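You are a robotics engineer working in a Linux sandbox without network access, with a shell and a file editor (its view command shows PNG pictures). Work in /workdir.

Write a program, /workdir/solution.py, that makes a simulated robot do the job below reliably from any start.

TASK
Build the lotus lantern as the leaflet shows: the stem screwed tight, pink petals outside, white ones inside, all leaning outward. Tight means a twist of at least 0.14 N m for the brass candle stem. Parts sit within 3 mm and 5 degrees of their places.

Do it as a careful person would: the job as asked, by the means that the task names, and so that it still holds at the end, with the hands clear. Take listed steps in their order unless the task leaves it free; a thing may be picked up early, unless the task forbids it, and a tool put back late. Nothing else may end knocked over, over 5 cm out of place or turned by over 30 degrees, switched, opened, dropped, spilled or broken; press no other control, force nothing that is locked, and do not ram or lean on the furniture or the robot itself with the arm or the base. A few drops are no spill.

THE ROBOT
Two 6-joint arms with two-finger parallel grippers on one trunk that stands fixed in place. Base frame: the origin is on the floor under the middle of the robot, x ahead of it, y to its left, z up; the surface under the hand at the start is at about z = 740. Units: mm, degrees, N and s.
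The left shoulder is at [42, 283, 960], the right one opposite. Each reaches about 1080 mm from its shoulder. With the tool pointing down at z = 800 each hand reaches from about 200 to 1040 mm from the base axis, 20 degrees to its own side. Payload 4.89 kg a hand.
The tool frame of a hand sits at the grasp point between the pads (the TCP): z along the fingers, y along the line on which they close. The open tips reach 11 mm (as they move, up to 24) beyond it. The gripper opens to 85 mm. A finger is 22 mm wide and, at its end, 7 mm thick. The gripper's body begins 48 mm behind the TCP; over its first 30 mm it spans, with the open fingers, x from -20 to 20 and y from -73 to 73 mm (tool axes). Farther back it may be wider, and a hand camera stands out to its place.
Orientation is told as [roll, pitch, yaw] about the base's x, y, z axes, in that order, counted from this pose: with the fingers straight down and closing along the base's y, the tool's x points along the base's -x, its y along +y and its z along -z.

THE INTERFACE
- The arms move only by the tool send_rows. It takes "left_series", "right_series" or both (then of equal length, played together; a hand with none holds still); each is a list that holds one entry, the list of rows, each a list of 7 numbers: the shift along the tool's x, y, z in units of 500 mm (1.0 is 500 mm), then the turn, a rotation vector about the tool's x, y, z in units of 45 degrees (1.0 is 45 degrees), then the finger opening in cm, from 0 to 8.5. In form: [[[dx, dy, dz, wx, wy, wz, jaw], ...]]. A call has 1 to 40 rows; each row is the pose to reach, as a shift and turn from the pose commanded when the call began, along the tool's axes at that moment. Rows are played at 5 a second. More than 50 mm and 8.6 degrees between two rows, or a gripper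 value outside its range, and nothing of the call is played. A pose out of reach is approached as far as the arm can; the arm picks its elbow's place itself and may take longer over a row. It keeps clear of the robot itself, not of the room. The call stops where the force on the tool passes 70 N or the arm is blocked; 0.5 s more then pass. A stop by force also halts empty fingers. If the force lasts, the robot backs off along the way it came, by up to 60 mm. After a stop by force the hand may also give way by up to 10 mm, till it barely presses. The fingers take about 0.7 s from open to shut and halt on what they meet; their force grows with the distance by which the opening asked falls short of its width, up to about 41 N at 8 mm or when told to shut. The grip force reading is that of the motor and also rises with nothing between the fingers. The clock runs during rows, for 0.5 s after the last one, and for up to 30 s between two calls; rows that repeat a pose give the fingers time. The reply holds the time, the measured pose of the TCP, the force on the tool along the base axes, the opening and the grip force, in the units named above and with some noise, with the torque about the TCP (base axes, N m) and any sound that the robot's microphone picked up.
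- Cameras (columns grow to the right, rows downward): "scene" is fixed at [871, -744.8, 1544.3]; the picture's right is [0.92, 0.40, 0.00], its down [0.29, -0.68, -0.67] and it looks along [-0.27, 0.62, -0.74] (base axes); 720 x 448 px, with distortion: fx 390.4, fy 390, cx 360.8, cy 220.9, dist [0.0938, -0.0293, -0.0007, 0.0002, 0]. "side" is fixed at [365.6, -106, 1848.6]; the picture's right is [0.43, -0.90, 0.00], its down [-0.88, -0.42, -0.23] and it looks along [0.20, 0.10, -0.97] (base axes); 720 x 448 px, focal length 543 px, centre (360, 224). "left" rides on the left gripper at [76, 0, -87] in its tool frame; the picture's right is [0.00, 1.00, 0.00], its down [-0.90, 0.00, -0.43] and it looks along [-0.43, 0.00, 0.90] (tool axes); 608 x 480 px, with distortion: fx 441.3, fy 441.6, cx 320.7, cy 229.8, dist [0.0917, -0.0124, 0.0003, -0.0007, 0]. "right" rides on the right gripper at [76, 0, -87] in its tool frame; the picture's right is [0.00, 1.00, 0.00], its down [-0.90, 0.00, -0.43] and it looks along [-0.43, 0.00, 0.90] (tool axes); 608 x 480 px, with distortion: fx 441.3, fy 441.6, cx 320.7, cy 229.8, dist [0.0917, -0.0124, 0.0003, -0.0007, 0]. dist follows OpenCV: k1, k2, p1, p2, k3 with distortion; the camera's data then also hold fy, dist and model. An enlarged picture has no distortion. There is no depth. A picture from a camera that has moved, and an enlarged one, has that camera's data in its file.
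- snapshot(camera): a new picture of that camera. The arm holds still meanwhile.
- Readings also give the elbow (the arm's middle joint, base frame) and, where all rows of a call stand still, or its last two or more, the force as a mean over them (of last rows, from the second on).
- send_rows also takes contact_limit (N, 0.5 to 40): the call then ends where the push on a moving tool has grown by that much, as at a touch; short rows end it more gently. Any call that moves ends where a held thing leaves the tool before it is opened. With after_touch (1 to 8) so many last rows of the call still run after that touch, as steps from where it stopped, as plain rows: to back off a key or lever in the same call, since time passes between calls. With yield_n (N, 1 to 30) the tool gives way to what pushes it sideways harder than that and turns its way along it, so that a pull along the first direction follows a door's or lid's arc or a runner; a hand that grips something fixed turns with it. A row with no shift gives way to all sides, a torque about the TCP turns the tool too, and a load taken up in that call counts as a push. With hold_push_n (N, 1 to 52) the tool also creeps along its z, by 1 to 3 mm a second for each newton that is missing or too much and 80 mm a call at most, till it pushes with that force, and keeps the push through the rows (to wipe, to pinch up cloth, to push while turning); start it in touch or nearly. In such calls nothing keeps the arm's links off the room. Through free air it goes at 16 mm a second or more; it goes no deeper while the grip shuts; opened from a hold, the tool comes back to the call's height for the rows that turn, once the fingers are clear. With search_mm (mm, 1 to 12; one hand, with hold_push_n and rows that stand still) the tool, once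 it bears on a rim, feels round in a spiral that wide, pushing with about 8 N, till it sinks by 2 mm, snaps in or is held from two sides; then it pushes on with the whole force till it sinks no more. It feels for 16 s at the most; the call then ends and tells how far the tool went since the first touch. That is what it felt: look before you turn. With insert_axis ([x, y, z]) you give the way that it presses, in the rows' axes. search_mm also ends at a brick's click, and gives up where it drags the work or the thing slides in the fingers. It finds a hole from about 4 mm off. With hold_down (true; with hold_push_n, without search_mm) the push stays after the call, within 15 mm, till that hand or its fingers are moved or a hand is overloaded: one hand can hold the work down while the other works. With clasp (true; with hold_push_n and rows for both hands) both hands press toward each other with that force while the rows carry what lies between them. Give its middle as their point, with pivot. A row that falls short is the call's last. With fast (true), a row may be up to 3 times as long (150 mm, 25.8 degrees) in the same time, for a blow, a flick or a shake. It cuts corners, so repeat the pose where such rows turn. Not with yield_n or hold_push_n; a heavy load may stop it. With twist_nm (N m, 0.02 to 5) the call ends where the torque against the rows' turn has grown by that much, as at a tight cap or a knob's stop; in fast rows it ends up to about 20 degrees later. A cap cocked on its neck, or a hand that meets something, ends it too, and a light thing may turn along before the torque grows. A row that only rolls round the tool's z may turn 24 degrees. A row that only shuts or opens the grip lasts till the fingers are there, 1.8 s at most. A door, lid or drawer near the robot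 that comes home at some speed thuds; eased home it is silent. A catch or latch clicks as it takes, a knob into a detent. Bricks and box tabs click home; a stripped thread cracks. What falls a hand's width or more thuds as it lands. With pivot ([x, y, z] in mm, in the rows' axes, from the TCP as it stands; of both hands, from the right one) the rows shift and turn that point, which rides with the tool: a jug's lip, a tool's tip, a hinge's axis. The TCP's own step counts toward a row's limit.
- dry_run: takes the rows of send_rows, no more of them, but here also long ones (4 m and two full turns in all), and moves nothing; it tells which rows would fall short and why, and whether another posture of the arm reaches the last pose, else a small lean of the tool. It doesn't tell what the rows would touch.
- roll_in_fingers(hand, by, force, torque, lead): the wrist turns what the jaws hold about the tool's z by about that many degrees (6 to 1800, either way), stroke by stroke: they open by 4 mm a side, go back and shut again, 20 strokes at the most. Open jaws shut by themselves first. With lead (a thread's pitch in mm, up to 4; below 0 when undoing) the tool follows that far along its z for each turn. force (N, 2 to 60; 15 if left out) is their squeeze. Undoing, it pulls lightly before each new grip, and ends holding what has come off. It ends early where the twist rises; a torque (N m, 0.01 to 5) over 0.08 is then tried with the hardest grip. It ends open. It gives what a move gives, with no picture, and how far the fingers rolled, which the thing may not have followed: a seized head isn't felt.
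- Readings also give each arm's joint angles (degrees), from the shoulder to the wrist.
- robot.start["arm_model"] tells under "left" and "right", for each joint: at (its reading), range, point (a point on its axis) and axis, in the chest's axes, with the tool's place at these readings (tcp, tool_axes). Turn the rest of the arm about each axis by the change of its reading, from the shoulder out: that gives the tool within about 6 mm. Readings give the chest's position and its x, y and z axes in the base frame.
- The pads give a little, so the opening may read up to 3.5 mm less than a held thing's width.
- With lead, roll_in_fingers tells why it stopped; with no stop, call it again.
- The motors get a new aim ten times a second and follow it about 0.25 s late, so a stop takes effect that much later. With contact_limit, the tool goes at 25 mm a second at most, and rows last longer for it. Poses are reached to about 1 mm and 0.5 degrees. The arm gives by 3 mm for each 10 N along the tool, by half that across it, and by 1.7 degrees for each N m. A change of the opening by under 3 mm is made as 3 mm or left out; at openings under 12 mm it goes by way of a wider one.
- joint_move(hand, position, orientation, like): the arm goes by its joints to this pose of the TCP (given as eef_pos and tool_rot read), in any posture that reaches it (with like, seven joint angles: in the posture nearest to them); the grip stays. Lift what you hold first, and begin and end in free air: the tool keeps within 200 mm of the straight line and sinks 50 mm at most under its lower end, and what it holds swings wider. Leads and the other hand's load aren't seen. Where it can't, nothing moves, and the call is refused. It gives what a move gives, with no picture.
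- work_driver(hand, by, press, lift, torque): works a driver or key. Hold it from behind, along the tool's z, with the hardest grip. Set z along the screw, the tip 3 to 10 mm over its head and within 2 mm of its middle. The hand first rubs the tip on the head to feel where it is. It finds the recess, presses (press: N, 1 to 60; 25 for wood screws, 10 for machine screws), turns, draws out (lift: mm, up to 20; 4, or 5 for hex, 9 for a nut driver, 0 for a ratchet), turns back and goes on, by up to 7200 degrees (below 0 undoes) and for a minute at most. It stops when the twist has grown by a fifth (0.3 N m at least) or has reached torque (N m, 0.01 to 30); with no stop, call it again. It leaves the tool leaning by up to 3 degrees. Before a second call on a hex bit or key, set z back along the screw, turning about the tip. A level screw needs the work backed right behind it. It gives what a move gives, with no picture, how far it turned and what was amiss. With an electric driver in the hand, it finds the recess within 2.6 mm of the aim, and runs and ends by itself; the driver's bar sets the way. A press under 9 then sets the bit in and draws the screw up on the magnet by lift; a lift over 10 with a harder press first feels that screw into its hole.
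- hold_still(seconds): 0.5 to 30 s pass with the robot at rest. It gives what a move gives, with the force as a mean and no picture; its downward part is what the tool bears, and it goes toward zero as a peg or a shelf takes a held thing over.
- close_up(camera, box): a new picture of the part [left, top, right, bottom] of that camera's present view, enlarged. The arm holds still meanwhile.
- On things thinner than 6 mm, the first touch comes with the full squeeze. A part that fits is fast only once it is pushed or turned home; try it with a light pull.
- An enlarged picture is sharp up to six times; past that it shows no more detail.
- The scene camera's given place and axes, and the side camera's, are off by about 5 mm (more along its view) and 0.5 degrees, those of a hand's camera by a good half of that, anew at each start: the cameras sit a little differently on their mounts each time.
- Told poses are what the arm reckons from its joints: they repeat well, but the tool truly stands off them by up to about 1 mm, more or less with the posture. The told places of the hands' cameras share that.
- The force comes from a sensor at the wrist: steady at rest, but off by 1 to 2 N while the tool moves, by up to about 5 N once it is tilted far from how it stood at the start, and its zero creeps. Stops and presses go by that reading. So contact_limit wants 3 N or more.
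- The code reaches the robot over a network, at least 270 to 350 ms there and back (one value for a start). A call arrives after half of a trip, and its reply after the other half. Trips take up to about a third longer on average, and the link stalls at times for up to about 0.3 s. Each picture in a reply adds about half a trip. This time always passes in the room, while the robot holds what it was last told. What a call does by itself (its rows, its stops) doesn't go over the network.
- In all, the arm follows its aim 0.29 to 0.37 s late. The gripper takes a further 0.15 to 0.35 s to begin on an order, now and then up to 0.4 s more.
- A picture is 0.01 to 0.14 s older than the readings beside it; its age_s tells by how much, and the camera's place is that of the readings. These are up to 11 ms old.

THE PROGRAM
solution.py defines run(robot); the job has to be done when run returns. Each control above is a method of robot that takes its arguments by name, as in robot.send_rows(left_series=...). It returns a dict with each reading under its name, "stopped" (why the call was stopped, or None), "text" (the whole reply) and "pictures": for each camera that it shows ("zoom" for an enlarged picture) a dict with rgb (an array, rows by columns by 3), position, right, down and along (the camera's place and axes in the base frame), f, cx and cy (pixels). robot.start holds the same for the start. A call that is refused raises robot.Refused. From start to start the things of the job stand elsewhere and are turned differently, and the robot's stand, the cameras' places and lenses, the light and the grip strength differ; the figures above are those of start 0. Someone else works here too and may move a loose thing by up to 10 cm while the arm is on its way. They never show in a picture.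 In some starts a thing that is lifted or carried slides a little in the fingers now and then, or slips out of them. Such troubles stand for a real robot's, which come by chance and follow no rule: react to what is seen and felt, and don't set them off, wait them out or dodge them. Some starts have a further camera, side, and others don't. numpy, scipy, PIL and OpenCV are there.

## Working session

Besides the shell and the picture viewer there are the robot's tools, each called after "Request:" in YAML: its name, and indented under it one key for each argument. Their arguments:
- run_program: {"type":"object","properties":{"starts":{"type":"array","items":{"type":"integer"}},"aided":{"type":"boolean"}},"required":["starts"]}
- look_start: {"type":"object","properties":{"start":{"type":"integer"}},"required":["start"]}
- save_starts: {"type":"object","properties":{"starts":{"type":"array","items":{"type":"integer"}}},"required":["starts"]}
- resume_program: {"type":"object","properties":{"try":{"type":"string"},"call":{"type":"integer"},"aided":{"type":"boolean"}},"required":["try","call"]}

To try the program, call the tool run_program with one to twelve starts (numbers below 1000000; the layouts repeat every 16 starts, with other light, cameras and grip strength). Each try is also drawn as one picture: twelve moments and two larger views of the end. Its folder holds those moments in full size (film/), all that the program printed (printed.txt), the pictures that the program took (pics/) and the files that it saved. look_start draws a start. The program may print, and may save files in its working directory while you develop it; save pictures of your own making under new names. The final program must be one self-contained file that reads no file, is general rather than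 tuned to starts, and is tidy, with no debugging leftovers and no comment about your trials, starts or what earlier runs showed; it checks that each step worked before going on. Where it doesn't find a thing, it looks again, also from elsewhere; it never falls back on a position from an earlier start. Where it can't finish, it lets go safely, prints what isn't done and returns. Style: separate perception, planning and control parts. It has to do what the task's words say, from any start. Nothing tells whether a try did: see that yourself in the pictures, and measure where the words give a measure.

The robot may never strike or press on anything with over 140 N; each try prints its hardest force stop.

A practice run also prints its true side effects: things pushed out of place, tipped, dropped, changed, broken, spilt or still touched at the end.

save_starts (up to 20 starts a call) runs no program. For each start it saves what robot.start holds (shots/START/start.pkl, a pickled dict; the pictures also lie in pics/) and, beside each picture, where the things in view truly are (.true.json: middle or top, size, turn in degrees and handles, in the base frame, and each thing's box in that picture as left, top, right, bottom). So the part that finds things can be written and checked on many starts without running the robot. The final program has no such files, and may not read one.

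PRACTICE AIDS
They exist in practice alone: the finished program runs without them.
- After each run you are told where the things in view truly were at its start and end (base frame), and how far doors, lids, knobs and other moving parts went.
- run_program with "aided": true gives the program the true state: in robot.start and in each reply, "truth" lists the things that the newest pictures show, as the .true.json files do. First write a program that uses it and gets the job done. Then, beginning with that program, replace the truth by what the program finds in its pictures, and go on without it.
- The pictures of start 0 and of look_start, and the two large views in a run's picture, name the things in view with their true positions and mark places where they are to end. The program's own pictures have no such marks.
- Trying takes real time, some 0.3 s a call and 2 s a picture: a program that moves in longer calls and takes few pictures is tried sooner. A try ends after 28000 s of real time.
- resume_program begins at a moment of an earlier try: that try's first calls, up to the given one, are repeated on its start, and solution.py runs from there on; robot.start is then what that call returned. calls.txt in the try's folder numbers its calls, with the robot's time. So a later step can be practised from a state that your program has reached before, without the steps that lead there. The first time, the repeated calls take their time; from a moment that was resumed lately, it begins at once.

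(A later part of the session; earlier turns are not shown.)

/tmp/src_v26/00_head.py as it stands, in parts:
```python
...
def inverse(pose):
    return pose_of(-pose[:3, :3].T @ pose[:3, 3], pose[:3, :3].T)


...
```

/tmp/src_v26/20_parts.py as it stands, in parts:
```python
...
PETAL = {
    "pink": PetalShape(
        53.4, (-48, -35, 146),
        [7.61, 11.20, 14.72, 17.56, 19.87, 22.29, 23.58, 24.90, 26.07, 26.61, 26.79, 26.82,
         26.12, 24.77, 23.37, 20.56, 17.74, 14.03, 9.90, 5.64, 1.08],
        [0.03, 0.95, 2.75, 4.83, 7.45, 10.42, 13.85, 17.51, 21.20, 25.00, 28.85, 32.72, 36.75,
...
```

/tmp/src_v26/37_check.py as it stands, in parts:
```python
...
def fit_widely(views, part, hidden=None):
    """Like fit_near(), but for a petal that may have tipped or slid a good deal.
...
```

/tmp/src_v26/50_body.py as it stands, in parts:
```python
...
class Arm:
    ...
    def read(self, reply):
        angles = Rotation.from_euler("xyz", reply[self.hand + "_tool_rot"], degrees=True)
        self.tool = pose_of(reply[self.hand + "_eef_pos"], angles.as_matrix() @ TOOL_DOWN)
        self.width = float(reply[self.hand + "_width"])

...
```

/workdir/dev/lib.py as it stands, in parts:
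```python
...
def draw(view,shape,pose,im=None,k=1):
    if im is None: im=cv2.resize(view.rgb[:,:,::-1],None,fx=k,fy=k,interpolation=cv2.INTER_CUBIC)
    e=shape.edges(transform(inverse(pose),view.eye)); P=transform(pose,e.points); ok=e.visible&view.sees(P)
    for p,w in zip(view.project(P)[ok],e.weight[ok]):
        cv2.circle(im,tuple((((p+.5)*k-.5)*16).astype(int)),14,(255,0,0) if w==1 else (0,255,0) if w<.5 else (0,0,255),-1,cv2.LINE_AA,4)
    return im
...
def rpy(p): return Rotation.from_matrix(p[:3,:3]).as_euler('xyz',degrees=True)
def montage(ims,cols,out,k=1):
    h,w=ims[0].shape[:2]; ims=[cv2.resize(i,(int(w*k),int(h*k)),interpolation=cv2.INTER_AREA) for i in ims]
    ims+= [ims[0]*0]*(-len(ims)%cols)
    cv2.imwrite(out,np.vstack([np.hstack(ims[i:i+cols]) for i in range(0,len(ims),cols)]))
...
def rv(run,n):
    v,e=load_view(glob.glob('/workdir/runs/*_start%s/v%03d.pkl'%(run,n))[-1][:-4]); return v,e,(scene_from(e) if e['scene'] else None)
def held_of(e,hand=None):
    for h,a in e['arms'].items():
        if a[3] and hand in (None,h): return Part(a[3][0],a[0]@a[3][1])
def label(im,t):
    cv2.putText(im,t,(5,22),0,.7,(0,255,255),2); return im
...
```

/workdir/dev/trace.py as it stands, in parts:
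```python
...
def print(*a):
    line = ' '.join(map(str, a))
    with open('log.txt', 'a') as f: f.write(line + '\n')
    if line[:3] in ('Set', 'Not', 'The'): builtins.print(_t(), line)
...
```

```bash
cd /workdir && cp /tmp/final_v26.py solution.py && grep -B17 "doesn't go into" runs/030_start5127/log.txt | cut -c1-130; echo; grep -B8 -A1 "Setback" runs/030_start5128/log.txt | cut -c1-170; echo; grep -B6 "shut to 0\|can't go in" runs/030_start5122/log.txt | cut -c1-170; grep -B5 "Setback" runs/030_start5129/log.txt | cut -c1-170
```

```text
 574   reach [-0.5  0.6  1.7] tips -1.1
 576   grasp right 53.1 31.4
 582   held v46 0.72 [-0.2 -0.5  0.1] [-0.3  1.2  3.1]
 587   held v47 0.73 [ 0.1 -0.1  0. ] [0.2 0.1 0.2]
 587   base v47 0.97 17 [-0.2 -0.2 -0. ] [ 0.  -0.   0.1]
 596   press [-0.6  0.1  3.1] -> [-0.2  0.6 -2.2] True [-0.9, 0.0, 0.6]
 605   press [ 0.1 -0.5  4.3] -> [ 0.3  0.1 -0.8] True [-1.2, 0.9, 0.7]
 614   press [-0.8 -0.1  3.2] -> [-0.8 -0.3 -0.2] True [-1.4, 0.8, 0.7]
 622   press [ 1.2 -0.   3. ] -> [ 1.1  0.2 -0.8] True [-1.7, 0.4, 0.3]
 631   press [-0.3 -0.5  3.1] -> [-0.2 -0.3  0. ] True [-1.3, 0.7, 1.0]
 634   held v48 0.74 [-0.1  0.   0. ] [-3.6 -0.4 -0.5]
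 634   base v48 0.98 17 [ 0.3 -0.  -0. ] [-0.  -0.  -0.1]
 643   press [-0.5 -0.4  3.5] -> [-0.3 -0.6 -2.3] True [0.1, 0.0, -2.4]
 648   press [0.  0.8 4.1] -> [ 0.   0.8 -1.8] True [-1.4, 0.8, 0.0]
 657   press [ 0.1 -0.5  3.4] -> [ 0.4 -0.1 -0.5] True [-1.8, 0.6, 0.0]
 664   press [-1.2  0.1  3.6] -> [-0.5  0.8 -2.8] True [-0.3, 0.8, -2.6]
 673   press [0.5 0.1 3.1] -> [-0.1 -0.6 -0.9] True [-1.7, -0.3, 0.7]
Setback: the petal doesn't go into its slot.

 842   seated v67 ('white', 1) 0.79 [-0.3 -0.7 -0. ] [-3.5  0.2 -0.1]
 842 JOB white [ 507. -220.  743.] 0.62 left tab 108.88646632009801 out c16 -> ('white', 4) (25, True, array([ 550., -151.,  815.])) cpu 48
 852   loose v68 ('0.75', '[ 0.6  5.2 -2.5] [ 2.7 -5.2 -9.8]')
 852 JOB white [ 508. -220.  749.] 0.75 right across 122.95329975975102 out c15 -> None None cpu 49
 864   loose v69 ('0.79', '[-0.4  0.4 -0.8] [ 0.5 -0.1 -0.6]')
 871   touch [ 0.1  0.4 -3.9] [-0.5, -0.9, 1.1]
 872   reach [-0.   0.3  1.1] tips -0.5
 874   !! stopped in row 1 (right hand): the held thing left the tool; the commanded pose is now the measured one []
Setback: stopped in row 1 (right hand): the held thing left the tool; the commanded pose is now the measured one.
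 900   seated v79 ('pink', 1) 0.51 [ 0.7 -1.7 -0.2] [-4.4 -1.1 -0.9]

 817   base v81 0.99 36 [ 0.4 -0.4  0. ] [-0.   0.  -0.1]
 827   press [-0.1 -0.6  3. ] -> [ -0.4  -0.  -11.5] True [-1.0, -0.8, 0.4]
 833   seated v82 ('white', 1) 0.90 [-0.7 -0.   0.3] [-3.  -0.1 -0.2]
 833 JOB white [ 636. -169.  751.] 0.68 left tab 92.05896477257879 out c10 -> ('white', 5) (15, True, array([ 620., -218.,  815.])) cpu 58
 840   loose v83 ('0.78', '[-0.3  4.8 -2.1] [2.8 0.1 0.2]')
 848   reach [-0.1  0.2 -0.1] tips 2.6
Setback: the fingers shut to 0 mm on the white petal.
--
1058   touch [-0.5  0.3 -3.2] [-0.4, 0.1, 0.5]
1058   reach [-0.5  0.3  1.6] tips -1.0
1060   grasp right 16.3 30.9
1069   held v109 0.88 [ 1.6  0.2 -0.9] [-0.8  0.3 -6.3]
1076   grasp left 41.4 30.2
1087   held v110 0.83 [-0.1  2.1  5.2] [-1.  -1.5  2.5]
Setback: the petal can't go in as it is held.
 244 JOB white [ 744. -229.  743.] 0.55 right tab 108.9914923339498 out c-1 -> None None cpu 14
 252   loose v22 ('0.74', '[ 0.9  1.  -1.5] [-0.   0.1  0.5]')
 259   reach [ 0.7  0.4 -0.6] tips 3.5
 261   grasp right 16.0 38.8
 266   !! stopped in row 11 (right hand): the held thing left the tool; the commanded pose is now the measured one ['heard: thud']
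Setback: the white petal left the right hand.
```

```bash
cd /workdir && export OMP_NUM_THREADS=1 && grep -B4 "574   reach" runs/030_start5127/log.txt | cut -c1-150; cat > /tmp/a.py <<'E'
exec(open('/workdir/dev/lib.py').read())
ims=[]
for s,n in [(5127,46),(5127,47),(5127,48)]:
    v,e,sc=rv(s,n); p0=held_of(e); p=fit_widely([v],p0)
    print(n,p.support,(inverse(v.tool)@p.pose)[:3,3],rpy(inverse(v.tool)@p.pose))
    im=draw(v,PETAL[p.kind],p.pose,k=2)
    ims.append(label(im,'%d %d %.2f'%(s,n,p.support)))
montage(ims[1:],2,'/tmp/m.png',0.8)
E
python3 /tmp/a.py
```

```text
 556   laid [372.9 146.9 754.3]
 556 JOB pink [373. 147. 754.] 1.00 right waist -20 in c1 -> ('pink', 3) None cpu 37
 565   loose v45 ('0.78', '[ 0.7 -0.4 -1.6] [ 0.1 -0.3 -0.4]')
 573   touch [ 0.4  0.3 -3.3] [1.1, 0.1, 0.2]
 574   reach [-0.5  0.6  1.7] tips -1.1
46 0.7156749990591272 [45.32 -0.43 47.59] [160.04  -1.87 -92.41]
47 0.728631713205305 [45.33 -0.39 47.64] [160.15  -2.13 -92.52]
48 0.7382540003097334 [47.6  -0.6  44.76] [156.52  -1.61 -92.23]
```

View /tmp/m.png

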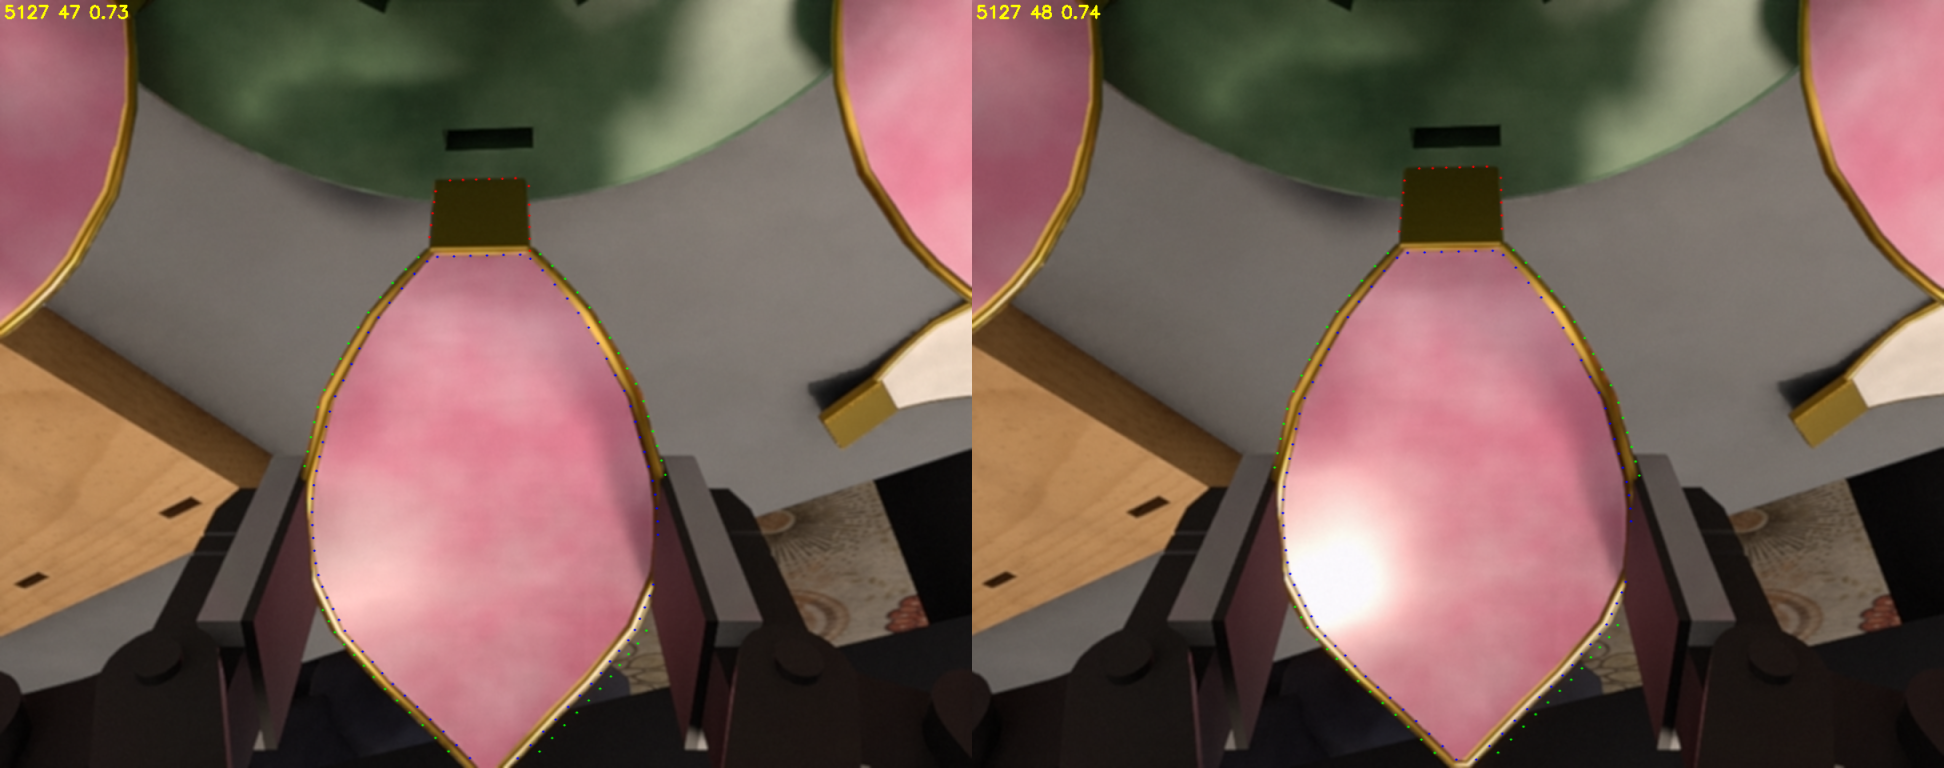

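```bash
cd /workdir && md5sum solution.py /tmp/final_v26.py && wc -l solution.py && ls runs | tail -20 && grep -nE "open\(|pickle|truth|np\.load|imwrite|imread|debug|TODO" solution.py | head -20
```

```text
32474b14f6e962205043c175bfe5d691  solution.py
32474b14f6e962205043c175bfe5d691  /tmp/final_v26.py
3086 solution.py
027_start117
027_start118
027_start119
028_start3
029_start5120
029_start5121
029_start5122
029_start5123
029_start5124
029_start5125
029_start5126
029_start5127
029_start5128
029_start5129
029_start5130
029_start5131
030_start5122
030_start5127
030_start5128
030_start5129
```

```bash
cd /workdir && sed -n 1,420p solution.py
```

```text
"""Build the lotus lantern with two arms.

The order is the leaflet's: stem screwed onto the base, liner into the stem, tealight into
the liner, six pink petals into the outer slots, six white petals into the inner slots.

The file has five parts: geometry, models of the robot and the parts, perception, planning
and control.  Lengths are in mm and angles in degrees.  A pose is a 4 x 4 matrix, in the
robot's base frame unless its name says otherwise.
"""
import itertools
from dataclasses import dataclass, field, replace
from functools import cached_property, lru_cache

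import cv2
import numpy as np
from scipy import ndimage
from scipy.optimize import linear_sum_assignment
from scipy.spatial import cKDTree
from scipy.spatial.distance import cdist
from scipy.spatial.transform import Rotation

cv2.setNumThreads(1)


# ======================================================================================
# Geometry
# ======================================================================================

UP = np.array([0.0, 0.0, 1.0])
TOOL_DOWN = np.diag([-1.0, 1.0, -1.0])


def unit(v):
    v = np.asarray(v, float)
    return v / np.maximum(np.linalg.norm(v, axis=-1, keepdims=True), 1e-12)


def wrap(angle, period=360.0):
    return (angle + period / 2) % period - period / 2


def heading(degrees):
    return np.array([np.cos(np.radians(degrees)), np.sin(np.radians(degrees)), 0.0])


def azimuth(v):
    return float(np.degrees(np.arctan2(v[1], v[0])))


def angle_between(a, b):
    return float(np.degrees(np.arccos(np.clip(unit(a) @ unit(b), -1, 1))))


def turn(vector):
    """Rotation matrix of a rotation vector."""
    return cv2.Rodrigues(np.radians(np.asarray(vector, float)))[0]


def turn_vector(rotation):
    return Rotation.from_matrix(rotation).as_rotvec(degrees=True)


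def turn_x(angle):
    return turn([angle, 0, 0])


def turn_y(angle):
    return turn([0, angle, 0])


def turn_z(angle):
    return turn([0, 0, angle])


def pose_of(position=(0, 0, 0), rotation=np.eye(3)):
    pose = np.eye(4)
    pose[:3, :3], pose[:3, 3] = rotation, position
    return pose


def inverse(pose):
    return pose_of(-pose[:3, :3].T @ pose[:3, 3], pose[:3, :3].T)


def transform(pose, points):
    return np.asarray(points, float) @ pose[:3, :3].T + pose[:3, 3]


def shifted(pose, offset):
    return pose_of(pose[:3, 3] + offset, pose[:3, :3])


def backed(pose, distance):
    """The pose drawn back along its own z axis."""
    return shifted(pose, -distance * pose[:3, 2])


def turned_about(pose, rotation, point):
    return pose_of(point + rotation @ (pose[:3, 3] - point), rotation @ pose[:3, :3])


def gap_between(a, b):
    """Distance and angle between two poses."""
    cosine = (np.trace(a[:3, :3].T @ b[:3, :3]) - 1) / 2
    return (float(np.linalg.norm(a[:3, 3] - b[:3, 3])),
            float(np.degrees(np.arccos(np.clip(cosine, -1, 1)))))


def blend(a, b, share):
    step = turn_vector(a[:3, :3].T @ b[:3, :3])
    return pose_of(a[:3, 3] + share * (b[:3, 3] - a[:3, 3]), a[:3, :3] @ turn(share * step))


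def circle(radius, z=0.0, count=48):
    angles = np.linspace(0, 2 * np.pi, count, endpoint=False)
    return np.c_[radius * np.cos(angles), radius * np.sin(angles), np.full(count, z)]


def grid(*axes):
    return np.stack(np.meshgrid(*axes, indexing="ij"), -1).reshape(-1, len(axes))


def span(low, high, step):
    return np.linspace(low, high, max(2, int(np.ceil(abs(high - low) / step)) + 1))


def box_corners(low, high):
    return grid(*zip(low, high))


def box_distances(points, low, high):
    """How far points are from a box along its axes; negative inside."""
    return np.maximum(low - points, points - high).max(axis=-1)


def segment_distances(points, a, b):
    share = np.clip((points - a) @ (b - a) / max((b - a) @ (b - a), 1e-9), 0, 1)
    return np.linalg.norm(points - a - share[:, None] * (b - a), axis=1)


# ======================================================================================
# Models: the robot
# ======================================================================================

HANDS = ("left", "right")
SIDE = {"left": 1.0, "right": -1.0}
OTHER = {"left": "right", "right": "left"}
WIDE_OPEN = 85.0
CAMERA_MOUNT = pose_of([76.2, 0.0, -86.1], turn_y(-25.5) @ turn_z(90))
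HALF_VIEW = 0.49                        # tangent of half the height of a hand camera's view
SLIM_BOXES = np.array([True, True, False] * 2 + [False] * 5)        # which of gripper_boxes()
HAND_OUTLINE = np.concatenate([box_corners((-21, -75, -100), (21, 75, 20)),
                               box_corners((-59, -22, -128), (104, 22, -80))])


def finger_reach(opening):
    """How far the fingertips stand beyond the TCP; the linkage swings them out as it shuts."""
    return float(np.sqrt(57.5 ** 2 - (opening / 2 - 5.5) ** 2) - 33.0)


def finger_boxes(opening):
    """Pads, finger backs and knuckles as (low corner, high corner) in the tool frame."""
    tip, inner = finger_reach(opening), opening / 2
    one_side = [((-11, inner, tip - 38), (11, inner + 7, tip)),
                ((-7, inner + 7, tip - 38), (7, inner + 14, tip - 6)),
                ((-19, inner - 2, tip - 52), (19, inner + 30, tip - 37))]
    mirrored = [((lo[0], -hi[1], lo[2]), (hi[0], -lo[1], hi[2])) for lo, hi in one_side]
    return np.array(one_side + mirrored, float)


def gripper_boxes(opening):
    """The whole hand: fingers, linkage, body, camera and connector."""
    tip, outer = finger_reach(opening), min(opening / 2 + 42, 75)
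    body = [((-20, -outer, tip - 68), (20, outer, tip - 50)),
            ((-21, -75, -100), (21, 75, tip - 66)),
            ((-39, -42, -200), (39, 42, -98)),
            ((30, -16, -128), (104, 16, -80)),
            ((-59, -22, -122), (-28, 22, -80))]
    return np.concatenate([finger_boxes(opening), np.array(body, float)])


@lru_cache(maxsize=None)
def hand_points(opening):
    """Points all through the hand, and which of them belong to the fingers' ends."""
    groups = [grid(*(span(low, high, 6 if slim else 19) for low, high in box.T))
              for box, slim in zip(gripper_boxes(opening), SLIM_BOXES)]
    return np.concatenate(groups), np.repeat(SLIM_BOXES, [len(group) for group in groups])


@dataclass
class Posture:
    """An arm's joint angles, balls over its links, its hand's corners, its leeway in degrees."""
    joints: np.ndarray
    balls: np.ndarray
    radii: np.ndarray
    hand: np.ndarray
    leeway: float

    @property
    def roll(self):
        return self.joints[5]

    def distance_to(self, other):
        return min((cdist(self.balls, other.balls) - self.radii[:, None] - other.radii).min(),
                   (cdist(self.hand, other.balls) - other.radii).min())


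class Kinematics:
    """Closed-form inverse kinematics of one arm in its working posture (elbow up).

    The left arm is the mirror image of the right one, so both are solved as a right arm."""

    def __init__(self, hand, model, chest):
        self.mirror = np.array([1.0, -SIDE[hand], 1.0])
        points = (np.array(model["point"], float) + chest) * self.mirror
        tcp = (np.array(model["tcp"], float) + chest) * self.mirror
        lateral = heading(model["at"][0] + 90)
        self.shoulder = points[0]
        self.shoulder_offset = (points[1] - points[0]) @ lateral
        self.wrist_offset = (points[5] - points[0]) @ lateral
        self.upper, self.fore = (np.linalg.norm(d - (d @ lateral) * lateral)
                                 for d in (points[3] - points[1], points[4] - points[3]))
        self.wrist_length = abs((tcp - points[5]) @ (np.array(model["axis"][5]) * self.mirror))
        self.tool_length = abs((tcp - points[5]) @ (np.array(model["axis"][6]) * self.mirror))
        self.limits = np.delete(np.array(model["range"], float), 2, axis=0)

    def solve(self, tool):
        """The posture that puts the tool at this pose; None when it is out of reach."""
        x, z = tool[:3, 0] * self.mirror, tool[:3, 2] * self.mirror
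        wrist = tool[:3, 3] * self.mirror - self.tool_length * z
        offset = wrist - self.shoulder
        radius = np.hypot(offset[0], offset[1])
        if radius < self.wrist_offset + 20:
            return None
        pan = azimuth(offset) - np.degrees(np.arcsin(self.wrist_offset / radius))
        ahead, lateral = heading(pan), heading(pan + 90)
        link = unit(z @ ahead * UP - z[2] * ahead)
        bend = wrist - self.wrist_length * link
        forward, up = (bend - self.shoulder) @ ahead, bend[2] - self.shoulder[2]
        cosine = ((forward ** 2 + up ** 2 - self.upper ** 2 - self.fore ** 2)
                  / (2 * self.upper * self.fore))
        if abs(cosine) >= 1:
            return None
        elbow = np.arccos(cosine)
        lift = np.arctan2(forward, up) - np.arctan2(self.fore * np.sin(elbow),
                                                    self.upper + self.fore * cosine)
        pitch = lift + elbow + np.pi / 2 - np.arctan2(link @ ahead, link[2])
        swing = np.arccos(z @ lateral)
        sideways = np.sin(swing) * lateral - np.cos(swing) * unit(z - (z @ lateral) * lateral)
        roll = np.arctan2(x @ sideways, -x @ link)
        joints = np.r_[pan, np.degrees([lift, elbow, pitch, swing, roll])]
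        elbow_at = self.shoulder + self.upper * (np.sin(lift) * ahead + np.cos(lift) * UP)
        inward = self.shoulder_offset * lateral
        forearm_end = bend - self.wrist_offset * lateral
        links = [(self.shoulder + inward, elbow_at + inward, 62.0, 8),
                 (elbow_at, forearm_end, 50.0, 9),
                 (forearm_end, bend, 52.0, 4),
                 (bend - 15 * link, wrist, 48.0, 4),
                 (wrist - 15 * z, wrist + 100 * z, 44.0, 4)]
        balls = np.concatenate([np.linspace(a, b, count) for a, b, _, count in links])
        radii = np.concatenate([[radius] * count for _, _, radius, count in links])
        hand = transform(tool, HAND_OUTLINE) * self.mirror
        from_trunk = min(np.min(balls[-12:, 0] - radii[-12:]) - 30, hand[:, 0].min() - 90,
                         segment_distances(hand, *links[0][:2]).min() - 85)
        leeway = min(np.min(joints - self.limits[:, 0]), np.min(self.limits[:, 1] - joints),
                     joints[2] - 14, 159 - joints[2], joints[4] - 20, 160 - joints[4],
                     from_trunk / 3)
        return Posture(joints, balls * self.mirror, radii, hand * self.mirror, float(leeway))


# ======================================================================================
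# Models: the parts
# ======================================================================================

TABLE_Z = 740.0
WORK_MIDDLE, WORK_HALF_SIZE = np.array([620.0, -50.0]), np.array([420.0, 640.0])
RACK_TOP = TABLE_Z + 20.0
BASE_RADIUS, BASE_TOP = 85.0, TABLE_Z + 24.0
SLOT_RING = {"pink": (68.0, 0.0), "white": (44.0, 30.0)}        # radius, angle of the first slot
SLOT_LENGTH, SLOT_WIDTH, SLOT_DEPTH = 16.6, 4.4, 12.0
RESTING_LEAN = 4.0                      # a tab has play, so its petal sags outward by this much


@dataclass
class Edges:
    """Points on a part's visible edges, each with the direction in which it gets brighter."""
    points: np.ndarray
    brighter: np.ndarray
    visible: np.ndarray
    weight: np.ndarray


def slot_pose(base, colour, index):
    """Middle of a slot's mouth: x along the slot, y outward, z up."""
    radius, first = SLOT_RING[colour]
    angle = first + 60.0 * index
    return base @ pose_of(radius * heading(angle), turn_z(angle - 90))


class BaseShape:
    """The lantern base.  Its frame is in the middle of its top, x through an outer slot."""
    layer, slack = "green", 0.15

    def __init__(self):
        along, across = np.linspace(-0.4, 0.4, 6), np.array([-0.15, 0.15])
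        mouth = [((a * SLOT_LENGTH, s * SLOT_WIDTH / 2, 0), (0, s, 0))
                 for s in (1, -1) for a in along]
        mouth += [((s * SLOT_LENGTH / 2, a * SLOT_WIDTH, 0), (s, 0, 0))
                  for s in (1, -1) for a in across]
        points, outward = np.array(mouth, float).transpose(1, 0, 2)
        slots = [slot_pose(np.eye(4), colour, i) for colour in SLOT_RING for i in range(6)]
        self.slots = np.array([slot[:3, 3] for slot in slots])
        self.points = np.concatenate([transform(slot, points) for slot in slots])
        self.outward = np.concatenate([outward @ slot[:3, :3].T for slot in slots])

    def edges(self, eye):
        count = len(self.points)
        return Edges(self.points, self.outward, np.ones(count, bool), np.ones(count))


class PetalShape:
    """A petal: a glass blade, bent but not cupped, in a brass rim on a brass tab.

    Its frame is in the middle of the tab's end: x across, y the way it leans, z up the tab."""
    layer, slack = "blue", 0.15
    RIM, GLASS = 1.27, 1.0                 # radius of the rim, half the thickness of the glass
    TAB = np.array([15.6, 3.3, 18.6])

    def __init__(self, width, rests, half_widths, leans, heights):
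        self.width = width                 # as the fingers feel it
        self.flat, self.propped, self.overturned = rests        # pitches in which it may lie
        self.rim = np.c_[half_widths, leans, heights]
        widest = self.rim[:, 0] > self.rim[:, 0].max() - 0.6
        self.waist = self.rim[widest].mean(axis=0) * [0, 1, 1]
        tab = grid([-7.8, 0, 7.8], [0], span(0, self.TAB[2], 5))
        self.cloud = np.concatenate([tab] + [self.rim * [s, 1, 1]
                                             for s in np.linspace(-1, 1, 7)])
        self.trace_rim()

    def resting(self, rotation, floor=TABLE_Z):
        """The pose, at the origin of the floor plan, in which it touches a floor so turned."""
        return pose_of([0, 0, floor + self.RIM - (self.cloud @ rotation[2]).min()], rotation)

    def trace_rim(self):
        """Points all round the rim's wire, each with its directions."""
        loop = np.concatenate([self.rim, self.rim[::-1] * [-1, 1, 1], self.rim[:1]])
        rise = unit(np.diff(self.rim, axis=0) * [0, 1, 1])
        rise = np.concatenate([rise, rise[-1:], rise[::-1], rise[:1]])
        counts = [2] * (len(self.rim) - 1)
        counts = counts + [1] + counts + [6]
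        piece = np.repeat(np.arange(len(counts)), counts)
        share = np.concatenate([(np.arange(n) + 0.5) / n for n in counts])
        self.wire = loop[piece] + share[:, None] * np.diff(loop, axis=0)[piece]
        self.along = unit(np.diff(loop, axis=0))[piece]
        self.normal = np.cross(rise, [1, 0, 0])[piece]
        self.inward = np.cross(self.along, self.normal)
        self.free = piece < len(counts) - 1

    def hides(self, points, eye):
        """Which of the points lie behind the blade or the tab when seen from the eye."""
        profile = np.r_[[self.TAB * [0.5, 0, 0]], self.rim]
        start, step = profile[:-1], np.diff(profile, axis=0)
        ray = (eye - points)[:, None]
        gap = start - points[:, None]
        cross = ray[..., 1] * step[:, 2] - ray[..., 2] * step[:, 1] + 1e-9
        far = (gap[..., 1] * step[:, 2] - gap[..., 2] * step[:, 1]) / cross
        share = (gap[..., 1] * ray[..., 2] - gap[..., 2] * ray[..., 1]) / cross
        across = np.abs(points[:, None, 0] + far * ray[..., 0])
        return np.any((share >= 0) & (share <= 1) & (far * np.linalg.norm(ray, axis=2) > 6)
                      & (far < 1) & (across < start[:, 0] + share * step[:, 0] + 2), axis=1)

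    def glass_edges(self, eye):
        """Where the bright glass meets the rim, and the rim meets what lies behind it."""
        sight = unit(eye - self.wire)
        facing = np.sum(self.normal * sight, axis=1)
        normal = self.normal * np.sign(facing)[:, None]
        flank = unit(np.cross(sight, self.along))
        flank *= np.sign(np.sum(flank * self.inward, axis=1))[:, None]
        overhung = np.sum(flank * normal, axis=1) * self.RIM > self.GLASS
        seam = np.sqrt(self.RIM ** 2 - self.GLASS ** 2) * self.inward + self.GLASS * normal
        inner = self.wire + np.where(overhung[:, None], self.RIM * flank, seam)
        return [(inner, flank, np.abs(facing) > np.where(self.free, 0.25, 0.5), 1.0),
                (self.wire - self.RIM * flank, -flank, self.free & (np.abs(facing) > 0.12), 0.35)]

    def tab_edges(self, eye):
        """The outline of the tab, which is dark in blue light."""
        corner = self.TAB * [0.5, 0.5, 1.0]
        found = []
        for start, end, faces, count in (
                [((x, y, 0), (x, y, 1), ((x, 0, 0), (0, y, 0)), 5)
                 for x in (1, -1) for y in (1, -1)]
                + [((x, -1, 0), (x, 1, 0), ((x, 0, 0), (0, 0, -1)), 1) for x in (1, -1)]
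                + [((-1, y, 0), (1, y, 0), ((0, y, 0), (0, 0, -1)), 6) for y in (1, -1)]):
            start, end, faces = corner * start, corner * end, np.array(faces, float)
            points = start + np.outer((np.arange(count) + 1) / (count + 1), end - start)
            sight = unit(eye - points)
            outward = unit(np.cross(sight, end - start))
            outward *= np.sign(outward @ faces.sum(axis=0))[:, None]
            found.append((points, outward, np.prod(sight @ faces.T, axis=1) < 0, 0.6))
        return found

    def edges(self, eye):
        groups = self.glass_edges(eye) + self.tab_edges(eye)
        points, brighter, visible = (np.concatenate([g[i] for g in groups]) for i in range(3))
        weight = np.concatenate([np.full(len(g[0]), g[3]) for g in groups])
        return Edges(points, brighter, visible & ~self.hides(points, eye), weight)


class RoundShape:
    """The stem, the liner or the tealight.  Its frame is in the middle of its top.

    `seat`: how high over the base it ends up.  `entry`: how much higher it stands if it
    misses its place, and how far it has to sink from there to be in."""
    slack = 0.6

    def __init__(self, radius, foot, height, wall, layer, seat, entry, grip_depth):
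        self.radius, self.height, self.wall, self.layer = radius, height, wall, layer
        self.top_when_built = BASE_TOP + seat + height
        self.entry, self.grip_depth = entry, grip_depth
        self.width, self.waist = 2 * radius, -wall / 2 * UP
```

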